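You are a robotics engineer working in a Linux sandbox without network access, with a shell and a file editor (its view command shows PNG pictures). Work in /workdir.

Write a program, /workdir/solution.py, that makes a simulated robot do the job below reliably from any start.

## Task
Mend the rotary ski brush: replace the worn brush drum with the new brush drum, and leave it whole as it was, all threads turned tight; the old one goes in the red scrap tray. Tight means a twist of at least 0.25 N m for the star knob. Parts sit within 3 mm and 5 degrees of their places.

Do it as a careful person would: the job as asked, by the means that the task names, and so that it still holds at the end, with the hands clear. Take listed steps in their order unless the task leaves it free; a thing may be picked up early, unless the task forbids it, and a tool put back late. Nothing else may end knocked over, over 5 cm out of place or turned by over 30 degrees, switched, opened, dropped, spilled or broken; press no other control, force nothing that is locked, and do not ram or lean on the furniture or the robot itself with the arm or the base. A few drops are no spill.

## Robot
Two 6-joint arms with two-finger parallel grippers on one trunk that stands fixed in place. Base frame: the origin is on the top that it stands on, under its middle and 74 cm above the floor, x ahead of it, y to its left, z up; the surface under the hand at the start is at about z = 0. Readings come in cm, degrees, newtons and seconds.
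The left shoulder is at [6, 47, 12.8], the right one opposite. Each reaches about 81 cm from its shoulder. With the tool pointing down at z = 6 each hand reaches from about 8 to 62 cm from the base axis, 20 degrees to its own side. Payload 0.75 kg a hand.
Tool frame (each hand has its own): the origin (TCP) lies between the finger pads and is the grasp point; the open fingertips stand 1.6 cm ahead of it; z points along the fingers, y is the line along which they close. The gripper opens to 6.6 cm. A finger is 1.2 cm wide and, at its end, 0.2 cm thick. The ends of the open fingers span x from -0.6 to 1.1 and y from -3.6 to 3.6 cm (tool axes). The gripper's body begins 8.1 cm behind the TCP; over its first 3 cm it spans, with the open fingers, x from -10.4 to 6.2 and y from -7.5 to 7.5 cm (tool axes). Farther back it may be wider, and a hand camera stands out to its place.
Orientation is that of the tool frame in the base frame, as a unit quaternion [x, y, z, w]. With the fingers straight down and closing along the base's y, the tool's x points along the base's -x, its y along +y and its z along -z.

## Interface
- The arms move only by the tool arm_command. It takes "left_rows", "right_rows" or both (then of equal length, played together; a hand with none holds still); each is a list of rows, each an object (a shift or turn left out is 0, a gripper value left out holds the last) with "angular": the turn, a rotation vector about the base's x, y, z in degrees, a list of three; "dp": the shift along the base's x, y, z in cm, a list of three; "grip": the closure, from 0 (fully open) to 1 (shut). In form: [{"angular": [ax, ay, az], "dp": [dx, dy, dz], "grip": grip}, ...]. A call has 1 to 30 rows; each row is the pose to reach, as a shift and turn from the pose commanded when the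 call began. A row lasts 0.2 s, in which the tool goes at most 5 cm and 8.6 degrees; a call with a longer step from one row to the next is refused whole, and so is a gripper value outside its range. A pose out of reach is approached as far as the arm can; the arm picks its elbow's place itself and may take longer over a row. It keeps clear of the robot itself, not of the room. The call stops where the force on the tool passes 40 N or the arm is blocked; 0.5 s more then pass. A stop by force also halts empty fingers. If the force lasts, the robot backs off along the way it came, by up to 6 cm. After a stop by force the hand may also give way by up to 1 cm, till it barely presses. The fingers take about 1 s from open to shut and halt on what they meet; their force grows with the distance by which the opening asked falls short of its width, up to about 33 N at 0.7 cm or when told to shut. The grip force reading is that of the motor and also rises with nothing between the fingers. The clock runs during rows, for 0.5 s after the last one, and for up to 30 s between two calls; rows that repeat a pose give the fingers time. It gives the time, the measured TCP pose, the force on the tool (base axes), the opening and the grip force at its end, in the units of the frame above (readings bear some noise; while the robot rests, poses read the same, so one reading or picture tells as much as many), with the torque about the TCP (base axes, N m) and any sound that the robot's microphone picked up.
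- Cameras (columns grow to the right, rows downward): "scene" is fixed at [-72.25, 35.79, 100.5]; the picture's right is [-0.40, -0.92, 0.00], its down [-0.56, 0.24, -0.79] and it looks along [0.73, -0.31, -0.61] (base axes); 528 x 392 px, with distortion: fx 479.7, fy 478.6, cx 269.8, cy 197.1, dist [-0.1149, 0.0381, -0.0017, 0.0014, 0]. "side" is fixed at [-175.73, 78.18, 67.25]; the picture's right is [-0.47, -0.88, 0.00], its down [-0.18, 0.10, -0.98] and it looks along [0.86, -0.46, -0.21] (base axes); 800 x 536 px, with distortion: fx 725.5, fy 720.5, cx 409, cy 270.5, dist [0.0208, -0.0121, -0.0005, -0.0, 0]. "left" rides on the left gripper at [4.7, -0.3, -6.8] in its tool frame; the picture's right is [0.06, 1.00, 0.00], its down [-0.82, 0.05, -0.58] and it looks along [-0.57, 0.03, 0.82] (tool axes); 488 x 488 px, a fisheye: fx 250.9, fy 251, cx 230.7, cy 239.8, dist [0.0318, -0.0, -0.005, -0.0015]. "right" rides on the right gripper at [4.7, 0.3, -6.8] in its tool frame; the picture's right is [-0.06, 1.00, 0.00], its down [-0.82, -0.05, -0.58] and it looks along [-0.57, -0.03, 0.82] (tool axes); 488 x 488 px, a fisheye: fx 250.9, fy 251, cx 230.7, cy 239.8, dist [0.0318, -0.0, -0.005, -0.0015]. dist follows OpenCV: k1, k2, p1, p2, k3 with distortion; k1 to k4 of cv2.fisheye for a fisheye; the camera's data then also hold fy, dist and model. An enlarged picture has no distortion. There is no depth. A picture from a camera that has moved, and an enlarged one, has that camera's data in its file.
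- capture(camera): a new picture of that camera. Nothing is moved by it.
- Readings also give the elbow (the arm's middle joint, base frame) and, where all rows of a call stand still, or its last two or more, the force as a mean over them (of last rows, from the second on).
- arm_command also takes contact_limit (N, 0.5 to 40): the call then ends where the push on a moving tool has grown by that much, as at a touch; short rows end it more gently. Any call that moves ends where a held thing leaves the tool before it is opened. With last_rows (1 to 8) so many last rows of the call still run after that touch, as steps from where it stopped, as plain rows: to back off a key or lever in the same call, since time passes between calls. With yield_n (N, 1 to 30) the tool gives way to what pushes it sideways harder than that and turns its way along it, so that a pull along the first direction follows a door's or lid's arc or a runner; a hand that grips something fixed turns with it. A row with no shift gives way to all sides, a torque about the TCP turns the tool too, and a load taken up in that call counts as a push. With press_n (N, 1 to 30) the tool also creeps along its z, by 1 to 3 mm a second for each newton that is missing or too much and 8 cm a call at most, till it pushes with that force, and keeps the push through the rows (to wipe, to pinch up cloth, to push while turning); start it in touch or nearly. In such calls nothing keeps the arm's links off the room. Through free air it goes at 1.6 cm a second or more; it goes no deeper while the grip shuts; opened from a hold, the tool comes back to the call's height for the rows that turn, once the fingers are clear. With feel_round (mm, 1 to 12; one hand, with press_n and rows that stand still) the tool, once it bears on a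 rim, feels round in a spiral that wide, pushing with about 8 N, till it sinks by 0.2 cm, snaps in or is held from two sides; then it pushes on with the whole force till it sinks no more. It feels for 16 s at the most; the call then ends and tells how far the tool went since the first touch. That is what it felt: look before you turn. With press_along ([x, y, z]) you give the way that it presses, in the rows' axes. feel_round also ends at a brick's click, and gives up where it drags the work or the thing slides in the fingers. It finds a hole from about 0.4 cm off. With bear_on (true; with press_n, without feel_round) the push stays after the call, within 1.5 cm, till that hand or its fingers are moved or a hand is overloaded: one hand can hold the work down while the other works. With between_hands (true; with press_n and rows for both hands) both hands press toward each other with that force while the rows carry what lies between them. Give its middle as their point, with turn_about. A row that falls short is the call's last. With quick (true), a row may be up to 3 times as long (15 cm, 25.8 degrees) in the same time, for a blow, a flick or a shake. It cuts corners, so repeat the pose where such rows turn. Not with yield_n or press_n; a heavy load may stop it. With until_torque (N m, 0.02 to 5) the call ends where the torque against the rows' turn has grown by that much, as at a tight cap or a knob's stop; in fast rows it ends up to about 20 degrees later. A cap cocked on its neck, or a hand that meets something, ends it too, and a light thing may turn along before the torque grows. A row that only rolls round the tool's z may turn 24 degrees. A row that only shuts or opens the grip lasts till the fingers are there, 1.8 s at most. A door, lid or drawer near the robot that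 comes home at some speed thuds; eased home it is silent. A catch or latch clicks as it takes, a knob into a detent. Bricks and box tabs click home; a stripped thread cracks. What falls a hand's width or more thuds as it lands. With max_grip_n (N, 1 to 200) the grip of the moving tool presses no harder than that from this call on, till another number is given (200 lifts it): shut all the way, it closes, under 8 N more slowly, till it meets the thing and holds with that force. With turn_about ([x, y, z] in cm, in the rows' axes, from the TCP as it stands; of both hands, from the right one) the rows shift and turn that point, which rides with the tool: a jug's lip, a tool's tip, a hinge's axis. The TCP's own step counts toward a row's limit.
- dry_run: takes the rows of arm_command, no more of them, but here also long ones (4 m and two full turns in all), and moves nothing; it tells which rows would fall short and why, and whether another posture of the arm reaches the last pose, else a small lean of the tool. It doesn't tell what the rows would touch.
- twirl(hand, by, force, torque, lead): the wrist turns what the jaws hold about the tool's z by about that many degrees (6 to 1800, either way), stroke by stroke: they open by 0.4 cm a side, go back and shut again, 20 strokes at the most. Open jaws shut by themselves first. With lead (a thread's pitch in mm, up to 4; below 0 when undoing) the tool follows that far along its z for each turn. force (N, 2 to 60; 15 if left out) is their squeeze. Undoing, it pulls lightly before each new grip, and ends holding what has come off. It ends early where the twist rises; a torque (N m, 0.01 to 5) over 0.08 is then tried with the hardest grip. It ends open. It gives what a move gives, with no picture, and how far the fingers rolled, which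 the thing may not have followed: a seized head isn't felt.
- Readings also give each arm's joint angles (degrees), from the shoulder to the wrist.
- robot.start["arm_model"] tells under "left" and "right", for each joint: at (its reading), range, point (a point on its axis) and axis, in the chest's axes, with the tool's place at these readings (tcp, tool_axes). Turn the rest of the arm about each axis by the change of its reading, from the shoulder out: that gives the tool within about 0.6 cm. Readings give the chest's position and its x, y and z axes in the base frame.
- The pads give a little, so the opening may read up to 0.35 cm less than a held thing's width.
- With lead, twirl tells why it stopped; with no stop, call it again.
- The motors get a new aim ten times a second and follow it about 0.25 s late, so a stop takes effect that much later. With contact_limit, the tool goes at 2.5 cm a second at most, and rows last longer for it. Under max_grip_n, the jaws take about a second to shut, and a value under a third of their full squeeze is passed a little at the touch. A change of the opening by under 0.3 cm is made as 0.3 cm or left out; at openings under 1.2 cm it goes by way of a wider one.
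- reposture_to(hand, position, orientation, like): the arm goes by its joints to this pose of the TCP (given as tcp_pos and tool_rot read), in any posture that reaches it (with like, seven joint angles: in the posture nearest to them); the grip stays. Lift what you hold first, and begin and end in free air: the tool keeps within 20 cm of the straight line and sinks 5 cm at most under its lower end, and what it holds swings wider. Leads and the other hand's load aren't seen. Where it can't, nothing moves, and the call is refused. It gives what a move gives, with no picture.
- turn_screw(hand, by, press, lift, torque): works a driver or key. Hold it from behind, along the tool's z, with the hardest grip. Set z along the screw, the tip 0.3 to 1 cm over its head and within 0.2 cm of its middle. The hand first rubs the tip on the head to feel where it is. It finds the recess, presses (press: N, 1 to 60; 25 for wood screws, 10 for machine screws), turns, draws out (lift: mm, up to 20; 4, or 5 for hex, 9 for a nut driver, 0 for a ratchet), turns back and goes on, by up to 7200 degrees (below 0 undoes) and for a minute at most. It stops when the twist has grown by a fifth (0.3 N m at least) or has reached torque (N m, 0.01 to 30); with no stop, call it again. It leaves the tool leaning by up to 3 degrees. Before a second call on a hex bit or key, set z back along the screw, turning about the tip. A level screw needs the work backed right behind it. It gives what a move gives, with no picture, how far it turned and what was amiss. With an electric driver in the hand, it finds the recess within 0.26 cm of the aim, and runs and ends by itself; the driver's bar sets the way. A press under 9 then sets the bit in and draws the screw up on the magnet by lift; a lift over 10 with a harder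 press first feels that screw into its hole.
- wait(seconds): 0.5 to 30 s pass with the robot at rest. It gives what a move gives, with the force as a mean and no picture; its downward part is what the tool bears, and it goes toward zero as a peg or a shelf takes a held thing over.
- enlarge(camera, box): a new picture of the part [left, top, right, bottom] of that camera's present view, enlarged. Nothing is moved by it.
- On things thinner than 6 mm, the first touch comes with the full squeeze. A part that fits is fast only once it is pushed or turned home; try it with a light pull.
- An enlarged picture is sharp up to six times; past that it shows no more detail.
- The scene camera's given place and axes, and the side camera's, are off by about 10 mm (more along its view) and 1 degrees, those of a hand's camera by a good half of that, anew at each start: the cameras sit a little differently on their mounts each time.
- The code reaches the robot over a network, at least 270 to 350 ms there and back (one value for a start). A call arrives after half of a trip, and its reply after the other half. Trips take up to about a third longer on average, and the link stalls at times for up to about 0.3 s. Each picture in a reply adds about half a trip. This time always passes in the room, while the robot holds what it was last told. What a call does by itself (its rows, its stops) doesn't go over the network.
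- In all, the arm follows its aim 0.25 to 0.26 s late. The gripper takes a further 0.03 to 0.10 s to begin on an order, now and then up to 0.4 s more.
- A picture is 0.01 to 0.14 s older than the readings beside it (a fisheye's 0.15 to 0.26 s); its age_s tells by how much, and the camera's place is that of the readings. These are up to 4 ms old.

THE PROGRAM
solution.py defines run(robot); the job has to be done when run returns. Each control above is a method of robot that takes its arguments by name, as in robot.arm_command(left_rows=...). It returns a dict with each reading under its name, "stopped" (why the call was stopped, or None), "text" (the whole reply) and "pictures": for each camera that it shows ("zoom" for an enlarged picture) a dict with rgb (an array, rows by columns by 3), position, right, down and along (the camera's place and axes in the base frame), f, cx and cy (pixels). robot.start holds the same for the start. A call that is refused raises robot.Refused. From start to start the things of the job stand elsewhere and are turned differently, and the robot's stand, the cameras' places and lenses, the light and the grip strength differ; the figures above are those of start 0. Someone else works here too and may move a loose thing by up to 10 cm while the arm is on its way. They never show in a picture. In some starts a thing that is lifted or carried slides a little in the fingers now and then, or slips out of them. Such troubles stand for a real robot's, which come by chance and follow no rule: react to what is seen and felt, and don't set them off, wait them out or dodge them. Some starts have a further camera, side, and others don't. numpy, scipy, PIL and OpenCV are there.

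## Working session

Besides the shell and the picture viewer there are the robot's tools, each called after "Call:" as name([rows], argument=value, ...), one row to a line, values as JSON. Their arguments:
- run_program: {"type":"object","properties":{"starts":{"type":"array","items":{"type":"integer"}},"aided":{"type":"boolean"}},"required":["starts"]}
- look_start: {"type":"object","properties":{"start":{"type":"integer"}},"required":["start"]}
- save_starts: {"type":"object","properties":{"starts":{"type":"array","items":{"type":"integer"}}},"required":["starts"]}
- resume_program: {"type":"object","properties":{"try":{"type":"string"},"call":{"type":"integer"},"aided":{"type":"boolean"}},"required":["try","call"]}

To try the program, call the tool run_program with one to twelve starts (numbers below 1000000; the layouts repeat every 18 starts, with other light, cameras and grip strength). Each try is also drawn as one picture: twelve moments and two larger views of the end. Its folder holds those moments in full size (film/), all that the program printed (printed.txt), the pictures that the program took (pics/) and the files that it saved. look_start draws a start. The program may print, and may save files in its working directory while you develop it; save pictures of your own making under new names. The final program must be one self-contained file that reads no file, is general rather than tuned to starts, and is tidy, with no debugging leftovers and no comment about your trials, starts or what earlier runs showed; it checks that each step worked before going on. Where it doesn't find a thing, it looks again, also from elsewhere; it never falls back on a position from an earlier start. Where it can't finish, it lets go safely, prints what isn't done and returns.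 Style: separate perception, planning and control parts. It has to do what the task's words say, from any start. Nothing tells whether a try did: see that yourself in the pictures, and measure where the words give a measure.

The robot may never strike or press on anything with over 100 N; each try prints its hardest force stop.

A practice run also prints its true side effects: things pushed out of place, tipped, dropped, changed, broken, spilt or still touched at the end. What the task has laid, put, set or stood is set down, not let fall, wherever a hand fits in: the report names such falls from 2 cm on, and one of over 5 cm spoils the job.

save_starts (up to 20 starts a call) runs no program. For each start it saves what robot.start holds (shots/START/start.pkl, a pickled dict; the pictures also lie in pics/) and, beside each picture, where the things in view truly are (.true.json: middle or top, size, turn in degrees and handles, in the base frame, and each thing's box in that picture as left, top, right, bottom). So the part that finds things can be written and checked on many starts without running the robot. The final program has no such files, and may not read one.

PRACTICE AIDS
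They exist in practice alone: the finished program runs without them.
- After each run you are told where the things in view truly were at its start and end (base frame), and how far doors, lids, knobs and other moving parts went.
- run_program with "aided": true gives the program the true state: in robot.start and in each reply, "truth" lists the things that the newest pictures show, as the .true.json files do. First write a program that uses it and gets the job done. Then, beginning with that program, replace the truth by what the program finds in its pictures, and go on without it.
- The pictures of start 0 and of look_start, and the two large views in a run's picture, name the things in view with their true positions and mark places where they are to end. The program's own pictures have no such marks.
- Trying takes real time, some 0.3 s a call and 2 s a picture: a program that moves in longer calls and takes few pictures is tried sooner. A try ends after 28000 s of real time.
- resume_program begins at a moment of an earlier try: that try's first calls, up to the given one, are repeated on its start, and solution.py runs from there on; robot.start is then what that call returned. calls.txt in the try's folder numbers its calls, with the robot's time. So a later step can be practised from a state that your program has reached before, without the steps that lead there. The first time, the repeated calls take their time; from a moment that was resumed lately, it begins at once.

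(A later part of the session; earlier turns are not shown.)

```bash
cd /workdir; wc -l src/*.py; ls dev runs | head -120; cat dev/build.sh; cat dev/dbg.py
```

```text
  180 src/10_geometry.py
  239 src/20_vision.py
  173 src/30_shapes.py
  203 src/35_finding.py
  215 src/50_arm.py
   34 src/55_calib.py
  296 src/60_planning.py
  622 src/70_job.py
 1962 total
dev:
base.py
build.sh
dbg.py
e1.py
e10.py
e11.py
e12.py
e13.py
e14.py
e15.py
e16.py
e17.py
e18.py
e19.py
e2.py
e20.py
e21.py
e3.py
e4.py
e5.py
e6.py
e7.py
e8.py
e9.py
ed.py
fingers.py
fingers2.py
fingers3.py
fr.py
fr2.py
geom.py
geom2.py
kin.py
lib.py
main.py
main_1.py
main_d.py
main_k.py
main_r.py
mont.py
plot.py
show.py
sum.sh
t1.py
t10.py
t11.py
t12.py
t13.py
t14.py
t15.py
t16.py
t17.py
t18.py
t19.py
t2.py
t20.py
t21.py
t22.py
t23.py
t24.py
t25.py
t26.py
t27.py
t28.py
t29.py
t3.py
t30.py
t31.py
t32.py
t33.py
t34.py
t35.py
t36.py
t4.py
t5.py
t6.py
t7.py
t8.py
t9.py
top.py
v.py
vis.py

runs:
002_start1
003_start6
004_start6
005_start0
005_start1
005_start16
005_start6
006_start0
007_start6
008_start3
009_start1
009_start3
009_start6
009_start9
010_start3
011_start3
012_start3
013_start1
013_start6
014_start3
015_start6
016_start3
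017_start3
018_start0
018_start10
018_start12
018_start15
018_start16
018_start19
018_start2
018_start26
018_start31
018_start4
018_start7
018_start9
#!/bin/bash
cd /workdir; cat src/*.py dev/dbg.py $1 > solution.py; python3 -m py_compile solution.py


import pickle, os, copyreg, time, functools, traceback
np.set_printoptions(precision=2, suppress=True, linewidth=190)
NAMES = {'star knob': 'star knob', 'dust guard': 'dust guard', 'clamp disc': 'clamp disc', 'worn drum': 'worn brush drum', 'new drum': 'new brush drum', 'scrap tray': 'red scrap tray', 'stand': 'brush stand', 'brush': 'brush stand', 'shaft': 'brush stand'}
THINGS = {t.name: t for t in (STAND, WHOLE_BRUSH, TRAY, KNOB, GUARD, DISC, WORN_DRUM, NEW_DRUM)}
LOG = None
for _f, _k in zip(FORMS[5:], 'Gback Gface Wside Wprop Nside Nprop Kside Ktip Kinv Dprop'.split()): THINGS[_k] = _f
OLD = dict(F0='Gback', F1='Gface', F2='Wside', F3='Nside')
def key_of(x): return [k for k, v in THINGS.items() if v is x][0]
def log(*a):
    if LOG is not None: print(*a, file=LOG, flush=True)
class Spy:
    def __init__(s, robot): s.r = robot; s.start = robot.start; s.Refused = robot.Refused; s.truth = robot.start.get('truth') or []; s.log = []; s.n = 0; s.last = robot.start; s.t = 0; s.held = lambda: None
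    def __getattr__(s, name):
        def call(**kw):
            s.n += 1; r = getattr(s.r, name)(**kw)
            for t in r.get('truth') or []:
                old = [u for u in s.truth if u['name'] == t['name']]; held = s.held()
                if old and 'centre' in t and t['name'] != held and (np.linalg.norm(np.subtract(t['centre'], old[0]['centre'])) > 0.6 or abs(t.get('tilt', 0) - old[0].get('tilt', 0)) > 10):
                    log('   ** MOVED', s.n, name, t['name'], old[0]['centre'], '->', t['centre'], 'yaw', old[0]['yaw'], t['yaw'], 'tilt', t.get('tilt'))
            if r.get('truth'): s.truth = r['truth'] + [dict(t, stale=True) for t in s.truth if t['name'] not in [u['name'] for u in r['truth']]]
            s.log.append((name, kw, {k: v for k, v in r.items() if k != 'pictures'}))
            if 't' in r:
                s.last = r; s.t = r['t']
                extra = [x for x in r['text'].split('\n') if not x.startswith(('left_', 'right_', 'chest', 't:', 'right joints'))]
                if extra: log('   >>', s.n, str(extra)[:400])
            return r
        return call
    def thing(s, name):
        for t in s.truth:
            if t['name'] == NAMES.get(name, name): return t
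        return dict(name=name, centre=[0,0,0], yaw=0, tilt=0, foot_top_z=[0,0], stale=True)
    def brief(s, name):
        t = s.thing(name); return f"{name} {t.get('centre')} y{t['yaw']} t{t.get('tilt')} f{t.get('foot_top_z', [0])[0]}{' (stale)' if t.get('stale') else ''}"
def overlay(view, outline, name, scale=1.5):
    im = cv2.resize(np.clip(255*(view.rgb[:,:,::-1]/255.)**0.7,0,255).astype(np.uint8), None, fx=scale, fy=scale, interpolation=cv2.INTER_CUBIC)
    if outline is not None:
        px = view.project(outline.points)
        for u, ok in zip((px+0.5)*scale-0.5, view.shows(px)):
            if np.abs(u).max() < 1e4: cv2.circle(im, (int(u[0]*16), int(u[1]*16)), 14, (0,255,0) if ok else (0,0,255), -1, cv2.LINE_AA, 4)
    if name: cv2.imwrite(name, im)
    return im
def enc(x):
    if isinstance(x, Thing): return ('THING', key_of(x))
    if isinstance(x, dict): return {enc(k): enc(v) for k, v in x.items()}
    if isinstance(x, list): return [enc(v) for v in x]
    return x
def dec(x):
    if isinstance(x, tuple) and len(x) == 2 and isinstance(x[0], str) and x[0] == 'THING': return THINGS[x[1]]
    if isinstance(x, dict): return {dec(k): dec(v) for k, v in x.items()}
    if isinstance(x, list): return [dec(v) for v in x]
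    return x
def plain(o): return enc({k: v for k, v in vars(o).items() if not isinstance(v, (Arm, Table, Planner, Scout, Handler, Turner, Kinematics, View, Spy)) and k != 'robot'})
def save_job(job, name, **kw):
    pickle.dump(dict({k: plain(getattr(job, k)) for k in ('arm', 'table', 'scout', 'turner')}, scrapped=job.scrapped, start=job.robot.start, n=job.robot.n, truth=job.robot.truth, **kw), open(name, 'wb'))
def load_job(robot, name):
    d = pickle.load(open(name, 'rb')); robot.start = d['start']; robot.n = d['n']; robot.truth = d['truth']; job = Job(robot)
    for k in ('arm', 'table', 'scout', 'turner'): vars(getattr(job, k)).update(dec(d[k]))
    job.scrapped = d.get('scrapped', d.get('step', 0) > 4); job.table.map_clutter(); return job, d
SIGHTS = []
def instrument(robot, job):
    g = globals(); plain_sight, plain_fit, plain_find = g['fit_thing'], g['fit_pose'], g['likely_places']; last = {}
    def fit(*a, **k):
        r = plain_fit(*a, **k); last['fit'] = r; return r
    def spy_sight(view, thing, guess, **k):
        t0 = time.process_time(); r = plain_sight(view, thing, guess, **k); T, q = last['fit']
        log(f'   sight#{len(SIGHTS)} {key_of(thing)} q{q:.2f}', T[:3,3], f'y{yaw_of(T):.1f} t{tilt_of(T):.1f} d', gap(T, guess)[:3], '|', robot.brief(thing.name), f'{time.process_time()-t0:.1f}s', 'NONE' if r[1] <= SURE else '')
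        SIGHTS.append(dict(thing=key_of(thing), picture=view.picture, camera=view.camera, tool=view.tool, hidden=np.packbits(view.hidden), guess=guess, k=k, found=T, q=q, truth=robot.truth, n=robot.n))
        return r
    def spy_find(thing, views, table, *a):
        t0 = time.process_time(); r = plain_find(thing, views, table, *a)
        log('   find', thing[0].name, [(*p[:2,3].round(1).tolist(), round(yaw_of(p))) for p in r[:4]], '|', robot.brief(thing[0].name), f'{time.process_time()-t0:.1f}s'); return r
    g['fit_thing'], g['fit_pose'], g['likely_places'] = spy_sight, fit, spy_find
    arm = job.arm; robot.held = lambda: arm.load and NAMES[arm.load.name]
    def state():
        e = gap(arm.pose, arm.goal); r = robot.last
        return f"p{arm.pose[:3,3]} az{azimuth_of(arm.pose):.0f} err{e[:3]} w{arm.opening} F{r['right_wrist_force']} Tz{arm.twist}" + (' | ' + robot.brief(arm.load.name) if arm.load else '')
    def trace(cls, name, level, after=True):
        f = getattr(cls, name)
        @functools.wraps(f)
        def w(self, *a, **k):
            args = ' '.join(key_of(x) if isinstance(x, Thing) else f'{x:.0f}' if isinstance(x, (int, float)) else '' for x in a)
            if level < 2: log(' '*level + f'[{robot.n} {robot.t}] {name} {args}')
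            r = f(self, *a, **k)
            if level >= 2: log(' '*level + f'[{robot.n} {robot.t}] {name} {args}', r if isinstance(r, bool) else '', state(), robot.brief('star knob') + ' ' + robot.brief('stand') if name == 'turn' else '')
            return r
        setattr(cls, name, w)
    for cls, names in ((Job, 'remove scrap fit screw_on recover look_for withdraw'), (Scout, 'get_bearings')):
        for n in names.split(): trace(cls, n, 0)
    for cls, names in ((Scout, 'calibrate search check_stand inspect approach measure_hold'), (Handler, 'grasp take_off let_go set_down put_on rearrange'), (Turner, 'reach take_off start_thread tighten')):
        for n in names.split(): trace(cls, n, 1)
    trace(Turner, 'turn', 2)
    for n in 'follow grip lower rises feel_for_hole'.split(): trace(Arm, n, 4)
    plain_init = Mishap.__init__
    def init(self, *a): log('!!!! MISHAP', robot.n, robot.t, *a, state()); Exception.__init__(self, *a)
    Mishap.__init__ = init
def dev_run(robot, state=None, only=None, hook=None):
    global LOG
    LOG = open('log.txt', 'w'); robot = Spy(robot); first = 0
    if state: job, d = load_job(robot, state); first = d['step']
    else: job = Job(robot)
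    instrument(robot, job); steps = job.steps(); done = True
    try:
        if hook: hook(job, robot)
        for k in range(first, only or len(steps)):
            if k: save_job(job, f'state{k}.pkl', step=k); log(f'==== step {k} at call {robot.n}')
            if not job.insist(steps[k][1]): print('NOT DONE', steps[k][0]); done = False; break
        if not only: job.insist(job.withdraw)
        else: save_job(job, f'state{only}.pkl', step=only)
        print('done' if done else 'gave up', robot.n, robot.t)
    except Exception as e:
        log('!!!! MISHAP CRASH', traceback.format_exc()); print('CRASH', repr(e)[:100])
    finally:
        pickle.dump(SIGHTS, open('sights.pkl', 'wb')); pickle.dump(robot.log, open('calls.pkl', 'wb'))
def after_slip(part, n):
    def hook(job, robot):
        robot.n = n; job.arm.read(robot.last); job.arm.start_afresh(); job.table.forget(part); job.insist(job.recover)
    return hook
def dropper(plan, seed=0):
    """Test aid: opens the fingers for a moment during long carries. plan: part -> how many times."""
    def hook(job, robot):
        rng = np.random.default_rng(int(abs(robot.start['right_tcp_pos'][0]) * 1000) + seed); arm = job.arm; plain = robot.__getattr__('arm_command')
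        def command(**kw):
            rows = kw['right_rows']; part = arm.load
            if part and plan.get(part, 0) > 0 and len(rows) >= 5 and np.linalg.norm(rows[-1].get('dp', [0,0,0])[:2]) > 8 and rng.random() < 0.7 and tilt_of(arm.pose @ arm.hold) < 20 and abs(tilt_of(arm.hold) - 180 + LEAN) < 12 and arm.hold[0, 2] > 0:
                plan[part] -= 1; k = int(rng.integers(1, len(rows) - 1)); rows = [dict(r) for r in rows]
                rows[k]['grip'] = max(0, 1 - (arm.opening + 0.6) / FULL_OPENING); rows = rows[:k+3] + [rows[min(k+2, len(rows)-1)]] * 3
                plain(right_rows=rows); r = plain(right_rows=[dict(grip=1)]); r['stopped'] = 'dropped'
                log('!!!! TEST DROP', robot.n, 'row', k, robot.brief(part.name)); return r
            return plain(**kw)
        robot.arm_command = command
    return hook
```

```bash
cd /workdir; cat src/70_job.py
```

```text
# =============================================================================
# Control: looking about
# =============================================================================

SURVEY = (((38, -40, 32), -90), ((33, -22, 32), -70), ((15, -22, 30), -30))         # TCP, azimuth of the wrist
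WIDER_SURVEY = (((22, -8, 32), -40), ((48, -22, 32), -110), ((42, -52, 32), -110), ((24, -36, 32), -60))
STATIONS = ((0, 24, 0, 38), (6, 21, -56, 35), (0, 18, -31, 42), (12, 22, -10, 42),  # how far back, height,
            (6, 19, 0, 20), (0, 19, 0, 55), (0, 18, 29, 42), (0, 18, 0, 38))        # swing of the wrist, lean


class Scout:
    """Takes the camera to things and keeps the table's record of them true."""

    def __init__(self, arm, table, planner):
        self.arm, self.table, self.planner = arm, table, planner
        self.pictures = [arm.lens.picture]
        self.calibrated = False
        self.stand_in_doubt = False

    def travel(self, target, opening=None):
        self.arm.follow(self.planner.route(target), opening)

    def tour(self, stops):
        for position, azimuth in stops:
            self.travel(hand_pose(position, azimuth, 35))
            yield self.arm.look()

    def close_up(self, thing, place, reach):
        return self.arm.look_at(apply(place, thing.face * UP), thing.radius + reach + 0.3)

    def sight(self, thing, place, **leeway):
        """The thing's pose as it is seen from here, near place, or None."""
        return sight(self.close_up(thing, place, leeway["reach"]), thing, place, **leeway)

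    def get_bearings(self):
        """Maps the top, finds the things on it, and calibrates the arm against the brush."""
        if not (calibrate_mount(self.arm, self.pictures[0]) or calibrate_mount(self.arm, self.arm.look().picture)):
            self.arm.mount = self.arm.stated_mount
        self.pictures += [view.picture for view in self.tour(SURVEY if len(self.pictures) == 1 else WIDER_SURVEY)]
        self.table.places.clear()
        places = self.read_survey(STAND, NEW_DRUM, TRAY)[STAND]
        self.record(STAND, self.confirm([WHOLE_BRUSH], places[:3], reach=6, rise=1.6, turn=12, tilt=(5, 5))[1])
        self.record(STAND, plumbed(self.table.places[STAND], SHAFT_TIP))
        self.table.map_clutter()
        self.calibrate()
        for thing, places in self.read_survey(NEW_DRUM, TRAY).items():
            self.record(thing, self.confirm([thing], places[:3], reach=2.5, turn=12)[1])
        self.table.map_clutter()
        self.calibrated = True

    def read_survey(self, *things):
        """Maps the top with each thing at its most likely place. Gives all the likely places of each."""
        views, places = [self.arm.view(picture) for picture in self.pictures], {}
        self.table.map_bare(views)
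        for thing in things:
            places[thing] = likely_places(self.looks_of(thing)[:1], views, self.table)
            self.record(thing, next(iter(places[thing]), None))
        self.table.map_clutter()
        return places

    def confirm(self, forms, places, height=OVER_ALL, **leeway):
        """Has a close look at each place till it sees one of these forms. Gives that form and its pose, or None twice."""
        for place in places:
            try:
                viewpoint = self.planner.viewpoint(place, back=16 if self.arm.load else 4, height=height)
            except NoRoom:
                continue
            self.travel(viewpoint)
            view = self.close_up(max(forms, key=lambda form: form.radius), place, leeway["reach"])
            form, seen = identify(view, forms, place, **leeway)
            if seen is not None:
                return form, seen
        return None, None

    def looks_of(self, thing):
        return [WHOLE_BRUSH] if thing is STAND and GUARD in self.table.stack else forms_of(thing)

    def record(self, thing, place):
        if place is None:
            raise Mishap(f"the {thing.name} is not to be seen")
        self.table.places[thing] = place

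    def calibrate(self):
        arm, planner, brush, sightings = self.arm, self.planner, self.table.places[STAND], []
        middle = azimuth_of(planner.viewpoint(brush, back=0, height=20))
        for back, height, swing, lean in STATIONS:
            stations = [hand_pose(brush[:3, 3] + height * UP + far * heading(middle + swing), middle + swing, lean)
                        for far in back + np.array([0, 1.5, 3, 5])]
            for station in [tool for tool in stations if planner.freedom(tool) > 1 and planner.room(tool) > 0][:1]:
                self.travel(station)
                view = arm.look_at(apply(brush, 6 * UP), 10.5)
                seen = sight(view, WHOLE_BRUSH, brush, reach=3, rise=1.6, turn=6, tilt=(5, 5))
                if seen is not None:
                    sightings.append((view.joints, inverse(view.camera) @ seen))
                    brush = plumbed(seen, SHAFT_TIP)
        self.record(STAND, calibrate_joints(arm, sightings) if len(sightings) >= 4 else None)

    def search(self, thing):
        """Looks for a thing that is not where it was, and may have fallen over: from above that place, then from all over."""
        table, forms, loose = self.table, self.looks_of(thing), thing not in (STAND, TRAY)
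        last, tried = table.places[thing], []
        self.travel(self.planner.viewpoint(last, back=10 * bool(self.arm.load), height=OVER_ALL))
        if loose:
            del table.places[thing]
        for view in itertools.chain([self.arm.look()], self.tour(SURVEY + WIDER_SURVEY)):
            places = [place for place in likely_places(forms, [view], table) if all(apart(place, old) > 3 for old in tried)]
            places = sorted(places, key=lambda place: apart(place, last) > 14)[:3]
            tried += places
            places = [pose(table.grounded(place[:3, 3]), place[:3, :3]) if loose else place for place in places]
            form, seen = self.confirm(forms, places, height=22, reach=2.5, rise=0.8 * loose, turn=180 if loose else 12)
            if seen is not None:
                # The plate keeps its front, and a drum topples with its top away from where it fell.
                front = yaw_toward(seen[:3, 3] - last[:3, 3]) if loose else yaw_of(last)
                turned_back = form.period == 180 and abs(wrap(yaw_of(seen) - front)) > 90
                return self.record(form if loose else thing, moved(seen, turn=180 * turned_back * UP))
        self.record(thing, None)

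    def refresh(self, thing, **leeway):
        """Brings the record of a thing up to date. Tells whether it was about where it had been."""
        place = self.table.places[thing]
        seen = self.sight(thing, place, reach=2.2, **leeway)
        if seen is None:
            self.search(thing)
            if thing not in self.table.places:
                raise Mishap(f"the {thing.name} has tipped")
            return False
        self.record(thing, seen)
        return apart(seen, place) < 1.2 and abs(wrap(yaw_of(seen) - yaw_of(place), thing.period or 360)) < 8

    def look_past_load(self, thing):
        height = max(20, 15 + self.arm.load.grasp)
        self.travel(self.planner.viewpoint(self.table.places[thing], back=16, height=height))

    def check_stand(self):
        """With a part in the hand, sees that the stand is still in its place, unless a doubt has just been settled."""
        if self.stand_in_doubt:
            self.stand_in_doubt = False
            return
        stack = self.table.stack
        top, place = (stack[-1], self.table.seat(stack[-1])) if stack else (STAND, self.table.places[STAND])
        self.look_past_load(STAND)
        seen = self.sight(top, place, reach=1.5, turn=12)
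        self.stand_in_doubt = seen is None or apart(seen, place) > 0.8
        if self.stand_in_doubt:
            raise Mishap("the stand is not seen where it was")

    def inspect(self, thing, height=18.5, rise=0.0):
        """Measures a thing from right above it."""
        for _ in range(4):
            self.travel(self.planner.viewpoint(self.table.places[thing], back=0, height=height), FULL_OPENING)
            if self.refresh(thing, turn=12, rise=rise):
                return
        raise Mishap(f"the {thing.name} cannot be measured")

    def seated(self, part):
        """The part's pose on the shaft, or None if it is not seen in its seat."""
        self.inspect(STAND)
        seat = moved(self.table.seat(part), THREAD / 2 * (part is KNOB) * UP)
        view = self.close_up(part, seat, 0.5)
        for reach, rise in ((0.5, 0.8), (0.15, 0)):
            seen = sight(view, part, seat, reach=reach, rise=rise)
            if seen is not None and apart(seen, seat) < 0.4 and abs(seen[2, 3] - seat[2, 3]) < 0.8:
                return seen
        return None

    def caught(self, part):
        """The part's pose if, from high up and aslant, it is seen caught on the shaft above its seat; else None."""
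        seat = self.table.seat(part)
        self.travel(self.planner.viewpoint(seat, back=12, height=26))
        rise = (SHAFT_TIP + 0.5 - part.bore - part.seat) / 2
        midway = moved(seat, rise * UP)
        seen = sight(self.close_up(part, midway, 1 + rise / 2), part, midway, reach=0.8, rise=rise, turn=180, tilt=(6, 6))
        if seen is None or part is KNOB:
            return None
        seen = plumbed(seen, part.face)
        return seen if apart(seen, seat) < 0.8 < seen[2, 3] - part.seat else None

    def approach(self, part):
        """Brings the hand over a part on the top, till it sees it there. Gives the pose to grasp it in."""
        for _ in range(6):
            place, tool = self.table.places[part], self.planner.picking_up(part)
            self.travel(moved(tool, 4.5 * UP), FULL_OPENING)
            if self.refresh(part, rise=0.8):
                return self.table.places[part] @ inverse(place) @ tool
        raise Mishap(f"the {part.name} cannot be made out")

    def measure_hold(self):
        """Sees how the part now sits in the fingers, for it may have slid. Tells whether it could be seen."""
        arm, part = self.arm, self.arm.load
        view = arm.look_at(apply(arm.pose @ arm.hold, part.face * UP), part.radius + 1, through_load=True)
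        seen = sight(view, part, view.tool @ arm.hold, reach=0.8, rise=1.2, tilt=(5 * (part.face > 5), 0))
        if seen is not None:
            arm.hold = inverse(view.tool) @ seen
        return seen is not None


# =============================================================================
# Control: handling the parts
# =============================================================================

class Handler:
    """Takes parts off the shaft or the top, and puts them there."""

    def __init__(self, scout):
        self.scout, self.arm, self.table, self.planner = scout, scout.arm, scout.table, scout.planner
        self.tries = []             # the part on the top that it is after, once for each try at it

    def reach_in(self, tool, opening, side=UP):
        """Comes straight to this pose from that side, feeling for anything in the way."""
        self.arm.go(moved(tool, 2.6 * side), opening)
        if self.arm.lower([moved(tool, far * side) for far in (1.5, 0.7, 0)]) and self.arm.height > tool[2, 3] + 0.6:
            raise Mishap("the fingers met something on their way down")

    def retreat(self):
        """Takes the empty hand straight up and opens it."""
        arm = self.arm
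        arm.go(at_height(arm.pose, max(arm.height, 19)), arm.opening + 1.5)
        arm.grip(FULL_OPENING)

    def grasp(self, part, place, tool, side=UP):
        """Takes hold of the part at place with the hand in this pose, and lifts it a little."""
        arm = self.arm
        self.reach_in(tool, part.width + 2.2, side)
        arm.grip(0)
        if abs(arm.opening - part.width) > WIDTH_LEEWAY:
            raise Mishap(f"the fingers missed the {part.name}")
        self.lift(part, place)

    def lift(self, part, place):
        arm = self.arm
        arm.load, arm.hold = part, inverse(arm.pose) @ place
        self.table.forget(part)
        self.tries.clear()
        arm.go(moved(arm.goal, 1.5 * UP))

    def lift_over_shaft(self):
        foot = (self.arm.pose @ self.arm.hold)[2, 3]
        self.arm.go(moved(self.arm.goal, max(0, SHAFT_TIP + 2 - foot) * UP))

    def take_off(self, part):
        seen = self.scout.seated(part)
        if seen is None:
            self.table.forget(part)
            raise Mishap(f"the {part.name} is not seen on the shaft")
        self.draw_off(part, upright(self.table.seat(part)[:3, 3], yaw_of(seen)))

    def draw_off(self, part, place):
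        """Takes a part that is at this place on the shaft, from right above."""
        tool = moved(self.planner.taking_off(part), gap(place, self.table.seat(part))[:3])
        self.scout.travel(at_height(tool, self.arm.height))
        self.grasp(part, place, tool)
        self.lift_over_shaft()

    def pick_up(self, part):
        self.stand_up(part)
        self.tries.append(part)
        try:
            tool = self.scout.approach(part)
        except NoRoom:
            self.rearrange(part)
            raise
        self.grasp(part, self.table.places[part], tool)

    def stand_up(self, part):
        """Sets a part on its foot if it has fallen over. That may take more than one go."""
        for _ in range(4):
            if not self.table.form_of(part).fallen:
                return
            self.rearrange(self.table.form_of(part))
        raise Mishap(f"the {part.name} does not stand")

    def rearrange(self, part):
        """Takes a part by the fingertips, however it lies, and sets it down in free space."""
        self.tries.append(part)
        self.scout.inspect(part, height=12, rise=0.8)
        pinch = self.planner.pinching(part)
        tool = self.table.places[part] @ pinch.tool
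        self.scout.travel(tool @ pose(-RUN_UP * UP), part.width + 2.2)
        self.grasp(pinch.form, tool @ pinch.hold, tool, side=-tool[:3, 2])
        self.arm.go(at_height(self.arm.goal, 14))
        self.park()

    def make_room(self):
        """Pushes a part into the open once two tries have failed to take it where it is."""
        part = self.table.form_of(self.tries[-1]) if len(self.tries) > 1 else None
        if part:
            self.tries.clear()
            self.scout.inspect(part, height=part.size[3] + 8, rise=0.8)
            first, last, shift = self.planner.shoving(part)
            self.scout.travel(moved(first, 4.5 * UP), opening=0)
            self.reach_in(first, opening=0)
            self.arm.follow(line(first, last, 0.8), free=False)
            self.table.places[part] = moved(self.table.places[part], shift)
            self.retreat()
            self.scout.search(part)

    def let_go(self):
        arm, part = self.arm, self.arm.load
        arm.ease()
        arm.load = None
        arm.go(moved(arm.goal, 4.5 * UP), part.width + 1.1)

    def set_down(self, tool):
        """Stands the held part where it would be with the hand in this pose, feeling for the ground."""
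        arm, part = self.arm, self.arm.load
        position = (tool @ arm.hold)[:3, 3]
        self.scout.travel(moved(tool, 3 * UP))
        self.scout.measure_hold()
        tool = putting(arm.hold, position, azimuth_of(tool))
        arm.go(moved(tool, 1.4 * UP))
        if not arm.lower(line(arm.goal, moved(tool, -1.8 * UP), 0.4)):
            raise Mishap(f"there is nothing under the {part.name}")
        place = arm.pose @ arm.hold
        self.table.places[part] = upright(place[:3, 3], yaw_of(place))
        self.let_go()
        self.scout.refresh(part, rise=0.8)

    def park(self):
        self.set_down(self.planner.parking(self.arm.load, self.arm.hold))

    def hover_over_shaft(self, tool):
        """Holds the part's bore just over the shaft. Gives the hand's pose with the part in its seat."""
        arm, part = self.arm, self.arm.load
        self.scout.check_stand()
        self.scout.travel(moved(tool, (SHAFT_TIP + 2 - part.seat) * UP))
        if not self.scout.measure_hold():
            raise Mishap(f"the {part.name} sits badly in the fingers")
        if part.key:
            tool = min(self.planner.seatings(part, arm.hold), key=lambda end: abs(wrap(azimuth_of(end) - azimuth_of(tool))))
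        else:
            tool = putting(arm.hold, self.table.seat(part)[:3, 3], azimuth_of(tool))
        if self.planner.freedom(tool) < 0.5:
            raise Mishap(f"the {part.name} sits too crookedly in the fingers")
        arm.settle(moved(tool, (SHAFT_TIP + 0.5 - part.seat - part.bore) * UP))
        return tool

    def put_on(self):
        """Slides the held part down the shaft to its seat."""
        arm, part = self.arm, self.arm.load
        tool = self.hover_over_shaft(self.planner.seating(part, arm.hold))
        entered = moved(tool, (SHAFT_TIP - 0.7 - part.seat - part.bore) * UP)
        near = moved(tool, 0.8 * UP)
        way = line(arm.goal, entered, 0.41) + line(entered, near, 1.0) + line(near, moved(tool, -1.2 * UP), 0.41)
        for _ in range(3):
            if not arm.lower(way):
                raise Mishap(f"the {part.name} missed the shaft")
            if arm.height < tool[2, 3] + 0.8:
                self.table.stack.append(part)
                self.let_go()
                return
            arm.feel_for_hole()
        raise Mishap(f"the {part.name} does not go onto the shaft")


# =============================================================================
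# Control: turning the knob
# =============================================================================

UNDO, TIGHTEN = 1, -1
LEAD = 0.125 / 360              # cm to the degree
JAWS_APART = 5.4
TIGHT = 0.42                    # N m: well over what is asked, and under what turns the whole stand


class Turner:
    """Turns the knob a sixth of a turn at a time, by swinging the hand round the shaft."""

    def __init__(self, handler):
        self.handler, self.scout, self.arm, self.table = handler, handler.scout, handler.arm, handler.table
        self.undone = 0.0           # degrees from tight
        self.idle_twists = []       # what the twist reads while the knob runs freely
        self.axis = self.yaw = self.middle = self.lean = None

    @property
    def knob(self):
        return upright(np.r_[self.axis, KNOB.seat + np.clip(self.undone * LEAD, 0, THREAD)], self.yaw)

    def tool(self, azimuth):
        return hand_pose(apply(self.knob, KNOB.grasp * UP), azimuth, self.lean)

    def arc(self, first, last, step=7.5):
        count = int(np.ceil(abs(last - first) / step - 0.3)) or 1
        return [self.tool(azimuth) for azimuth in np.linspace(first, last, count + 1)[1:]]

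    def span(self, way):
        """The azimuths at which the next stroke begins, square to the knob's flats, and ends."""
        last = self.middle + 30 * way
        return last - way * ((way * (last - self.yaw) - 4) % 60 + 4), last

    def note(self, seen):
        if seen is None:
            self.table.forget(KNOB)
            raise Mishap("the knob is not seen on the shaft")
        self.axis, self.yaw = seen[:2, 3], yaw_of(seen)

    def reach(self, way):
        """Puts the open jaws round the knob."""
        self.note(self.scout.seated(KNOB))
        self.middle, self.lean = self.handler.planner.strokes(apply(self.knob, KNOB.grasp * UP))
        tool = self.tool(self.span(way)[0])
        self.scout.travel(moved(tool, 3 * UP))
        self.arm.go(tool, JAWS_APART)

    def turn(self, first, last, opening=None):
        self.arm.follow(self.arc(first, last), opening, free=False)
        if abs(self.arm.opening - KNOB.width) > 0.3:
            raise Mishap("the fingers missed the knob")
        self.undone += last - first
        self.yaw = last

    def swing_back(self, way, look):
        self.arm.follow(self.arc(self.yaw, self.span(way)[0]), JAWS_APART)
        if look:
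            self.note(self.scout.sight(KNOB, self.knob, reach=0.6, rise=0.4, turn=12))
            self.arm.go(self.tool(self.span(way)[0]))

    def take_off(self):
        self.reach(UNDO)
        for count in range(1, 50):
            self.turn(*self.span(UNDO), opening=0)
            if self.undone * LEAD > THREAD - 0.07 and self.arm.rises():
                self.handler.lift(KNOB, at_height(self.knob, self.arm.height - KNOB.grasp))
                return
            self.swing_back(UNDO, look=count % 8 == 1)
        raise Mishap("the knob does not come off")

    def start_thread(self):
        """Sets the held knob on the shaft and turns it till a light pull shows that it has caught."""
        arm, seat = self.arm, self.table.seat(KNOB)
        self.axis = seat[:2, 3]
        self.middle, self.lean = self.handler.planner.strokes(apply(seat, (KNOB.grasp + THREAD) * UP))
        tool = self.handler.hover_over_shaft(putting(arm.hold, seat[:3, 3], self.middle + 25))
        if not arm.lower(line(arm.goal, moved(tool, -0.3 * UP), 0.3)):
            raise Mishap("the knob missed the shaft")
        pressing = at_height(tool, arm.height - 0.3)
        arm.follow([swung(pressing, seat[:3, 3], -turn) for turn in np.linspace(7, 50, 7)], free=False)
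        if arm.rises():
            raise Mishap("the knob's thread did not catch")
        self.yaw = yaw_of(arm.pose @ arm.hold)
        self.undone = min(self.undone, THREAD / LEAD + 90) - 50
        self.table.stack.append(KNOB)
        self.handler.let_go()

    def tighten(self):
        """Runs the knob down, the last turns in small steps, till its twist has grown by TIGHT."""
        self.reach(TIGHTEN)
        for count in itertools.count(1):
            if self.creep() if self.undone < 240 and self.idle_twists else self.run_down():
                break
            if self.undone < -900:
                raise Mishap("the knob does not get tight")
            self.swing_back(TIGHTEN, look=count % 8 == 1)
        self.arm.go(moved(self.arm.goal, 4 * UP), JAWS_APART)

    def added_twist(self):
        return self.arm.twist - np.median(self.idle_twists)

    def run_down(self):
        """One whole stroke. Tells whether the knob got tight in it."""
        self.turn(*self.span(TIGHTEN), opening=0)
        self.idle_twists.append(self.arm.twist)
        return self.added_twist() > TIGHT

    def creep(self):
        """The same in small steps. A twist that stays high but grows no more is all that the stand will bear."""
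        first, last = self.span(TIGHTEN)
        self.arm.grip(0)
        twists = [0]
        while first > last:
            step = min(first - last, 12 if twists[-1] < 0.12 else 5)
            self.turn(first, first - step)
            first -= step
            twists.append(self.added_twist())
            if twists[-1] > TIGHT or min(twists[-4:]) > 0.75 * TIGHT:
                return True
        return False


# =============================================================================
# The job
# =============================================================================

ATTEMPTS = 16                   # at one step


class Job:
    """The steps of the repair. Each can be begun anew from whatever a mishap has left."""

    def __init__(self, robot):
        self.robot = robot
        self.arm, self.table = Arm(robot), Table()
        self.planner = Planner(self.arm, self.table)
        self.scout = Scout(self.arm, self.table, self.planner)
        self.handler = Handler(self.scout)
        self.turner = Turner(self.handler)
        self.scrapped = False

    def steps(self):
        return [("find the things", self.scout.get_bearings),
                ("take off the star knob", lambda: self.remove(KNOB)),
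                ("take off the dust guard", lambda: self.remove(GUARD)),
                ("take off the clamp disc", lambda: self.remove(DISC)),
                ("put the worn drum in the scrap tray", self.scrap),
                ("fit the new drum", lambda: self.fit(NEW_DRUM)),
                ("fit the clamp disc", lambda: self.fit(DISC)),
                ("fit the dust guard", lambda: self.fit(GUARD)),
                ("tighten the star knob", self.screw_on),
                ("check that the worn drum is in the tray", self.scrap)]

    def fetch(self, part):
        if part not in self.table.stack:
            self.handler.pick_up(part)
        elif part is KNOB:
            self.turner.take_off()
        else:
            self.handler.take_off(part)

    def remove(self, part):
        if part in self.table.stack:
            self.fetch(part)
            self.handler.park()
        self.handler.stand_up(part)

    def in_tray(self):
        """Whether the worn drum stands in the tray, where the hand set it down."""
        drum = self.table.places.get(WORN_DRUM)
        return self.scrapped and drum is not None and block_distance(drum[:3, 3], self.table.places[TRAY], (*TRAY.size[:3], 9)) < -2.5

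    def scrap(self):
        if not self.in_tray():
            self.scrapped = False
            self.fetch(WORN_DRUM)
            self.scout.look_past_load(TRAY)
            self.scout.refresh(TRAY, turn=12)
            self.handler.set_down(self.planner.choose(*self.planner.tray_poses(self.arm.hold), "reach into the tray"))
            self.scrapped = True
        self.scout.inspect(TRAY)
        self.scout.refresh(WORN_DRUM, rise=0.8)
        if not self.in_tray():
            raise Mishap("the worn drum is not in the tray")

    def fit(self, part):
        if part not in self.table.stack:
            self.fetch(part)
            self.handler.put_on()
        seen = self.scout.seated(part)
        if seen is None:
            self.table.forget(part)
            raise Mishap(f"the {part.name} is not in its seat")
        if part is GUARD and self.askew(seen) > 2.5:
            self.fetch(part)
            raise Mishap("the dust guard is askew")

    def askew(self, guard):
        return abs(wrap(yaw_of(guard) - yaw_of(self.table.places[STAND])))

    def screw_on(self):
        if KNOB not in self.table.stack:
            self.fit(GUARD)
            self.fetch(KNOB)
            self.turner.start_thread()
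        self.turner.tighten()
        guard = self.scout.seated(GUARD)
        if self.turner.undone > 800 or (guard is not None and self.askew(guard) > 4):
            self.fetch(KNOB)
            raise Mishap("the knob got tight with a part out of its seat")

    def look_for(self, part, where):
        """Finds a part that left the fingers over this place."""
        caught = self.scout.caught(part)
        if caught is not None:
            self.handler.draw_off(part, caught)
            self.handler.park()
        elif self.scout.seated(part) is not None:
            self.table.stack.append(part)
        else:
            self.table.places[part] = at_height(upright(where[:3, 3]), 0)
            self.scout.search(part)

    def recover(self):
        """Gets back to an empty hand in free air, with every part accounted for."""
        arm, table = self.arm, self.table
        if arm.load:
            if apart(arm.pose @ arm.hold, table.places[STAND]) < 5:
                self.handler.lift_over_shaft()
            self.handler.park()
        where = arm.pose
        self.handler.retreat()
        if self.scout.calibrated:
            for part in PARTS:
                if part not in table.stack and table.form_of(part) is None:
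                    self.look_for(part, where)
            self.handler.make_room()
            self.scout.inspect(STAND)

    def insist(self, step):
        for attempt in range(ATTEMPTS):
            try:
                if attempt:
                    self.recover()
                step()
                return True
            except (Mishap, self.robot.Refused) as trouble:
                print(f"Trouble: {trouble}")
                self.planner.unlucky.append(self.planner.latest)
        return False

    def withdraw(self):
        """Sets down whatever is held and takes the hand up and away."""
        if self.arm.load:
            self.recover()
        self.arm.go(at_height(self.arm.pose, max(self.arm.height, 20)), FULL_OPENING)
        self.scout.travel(hand_pose(*SURVEY[0], 35))


def run(robot):
    job = Job(robot)
    steps = job.steps()
    while steps and job.insist(steps[0][1]):
        steps.pop(0)
    job.insist(job.withdraw)
    print("Not done: " + "; ".join(name for name, _ in steps) if steps else "The brush is mended.")
```

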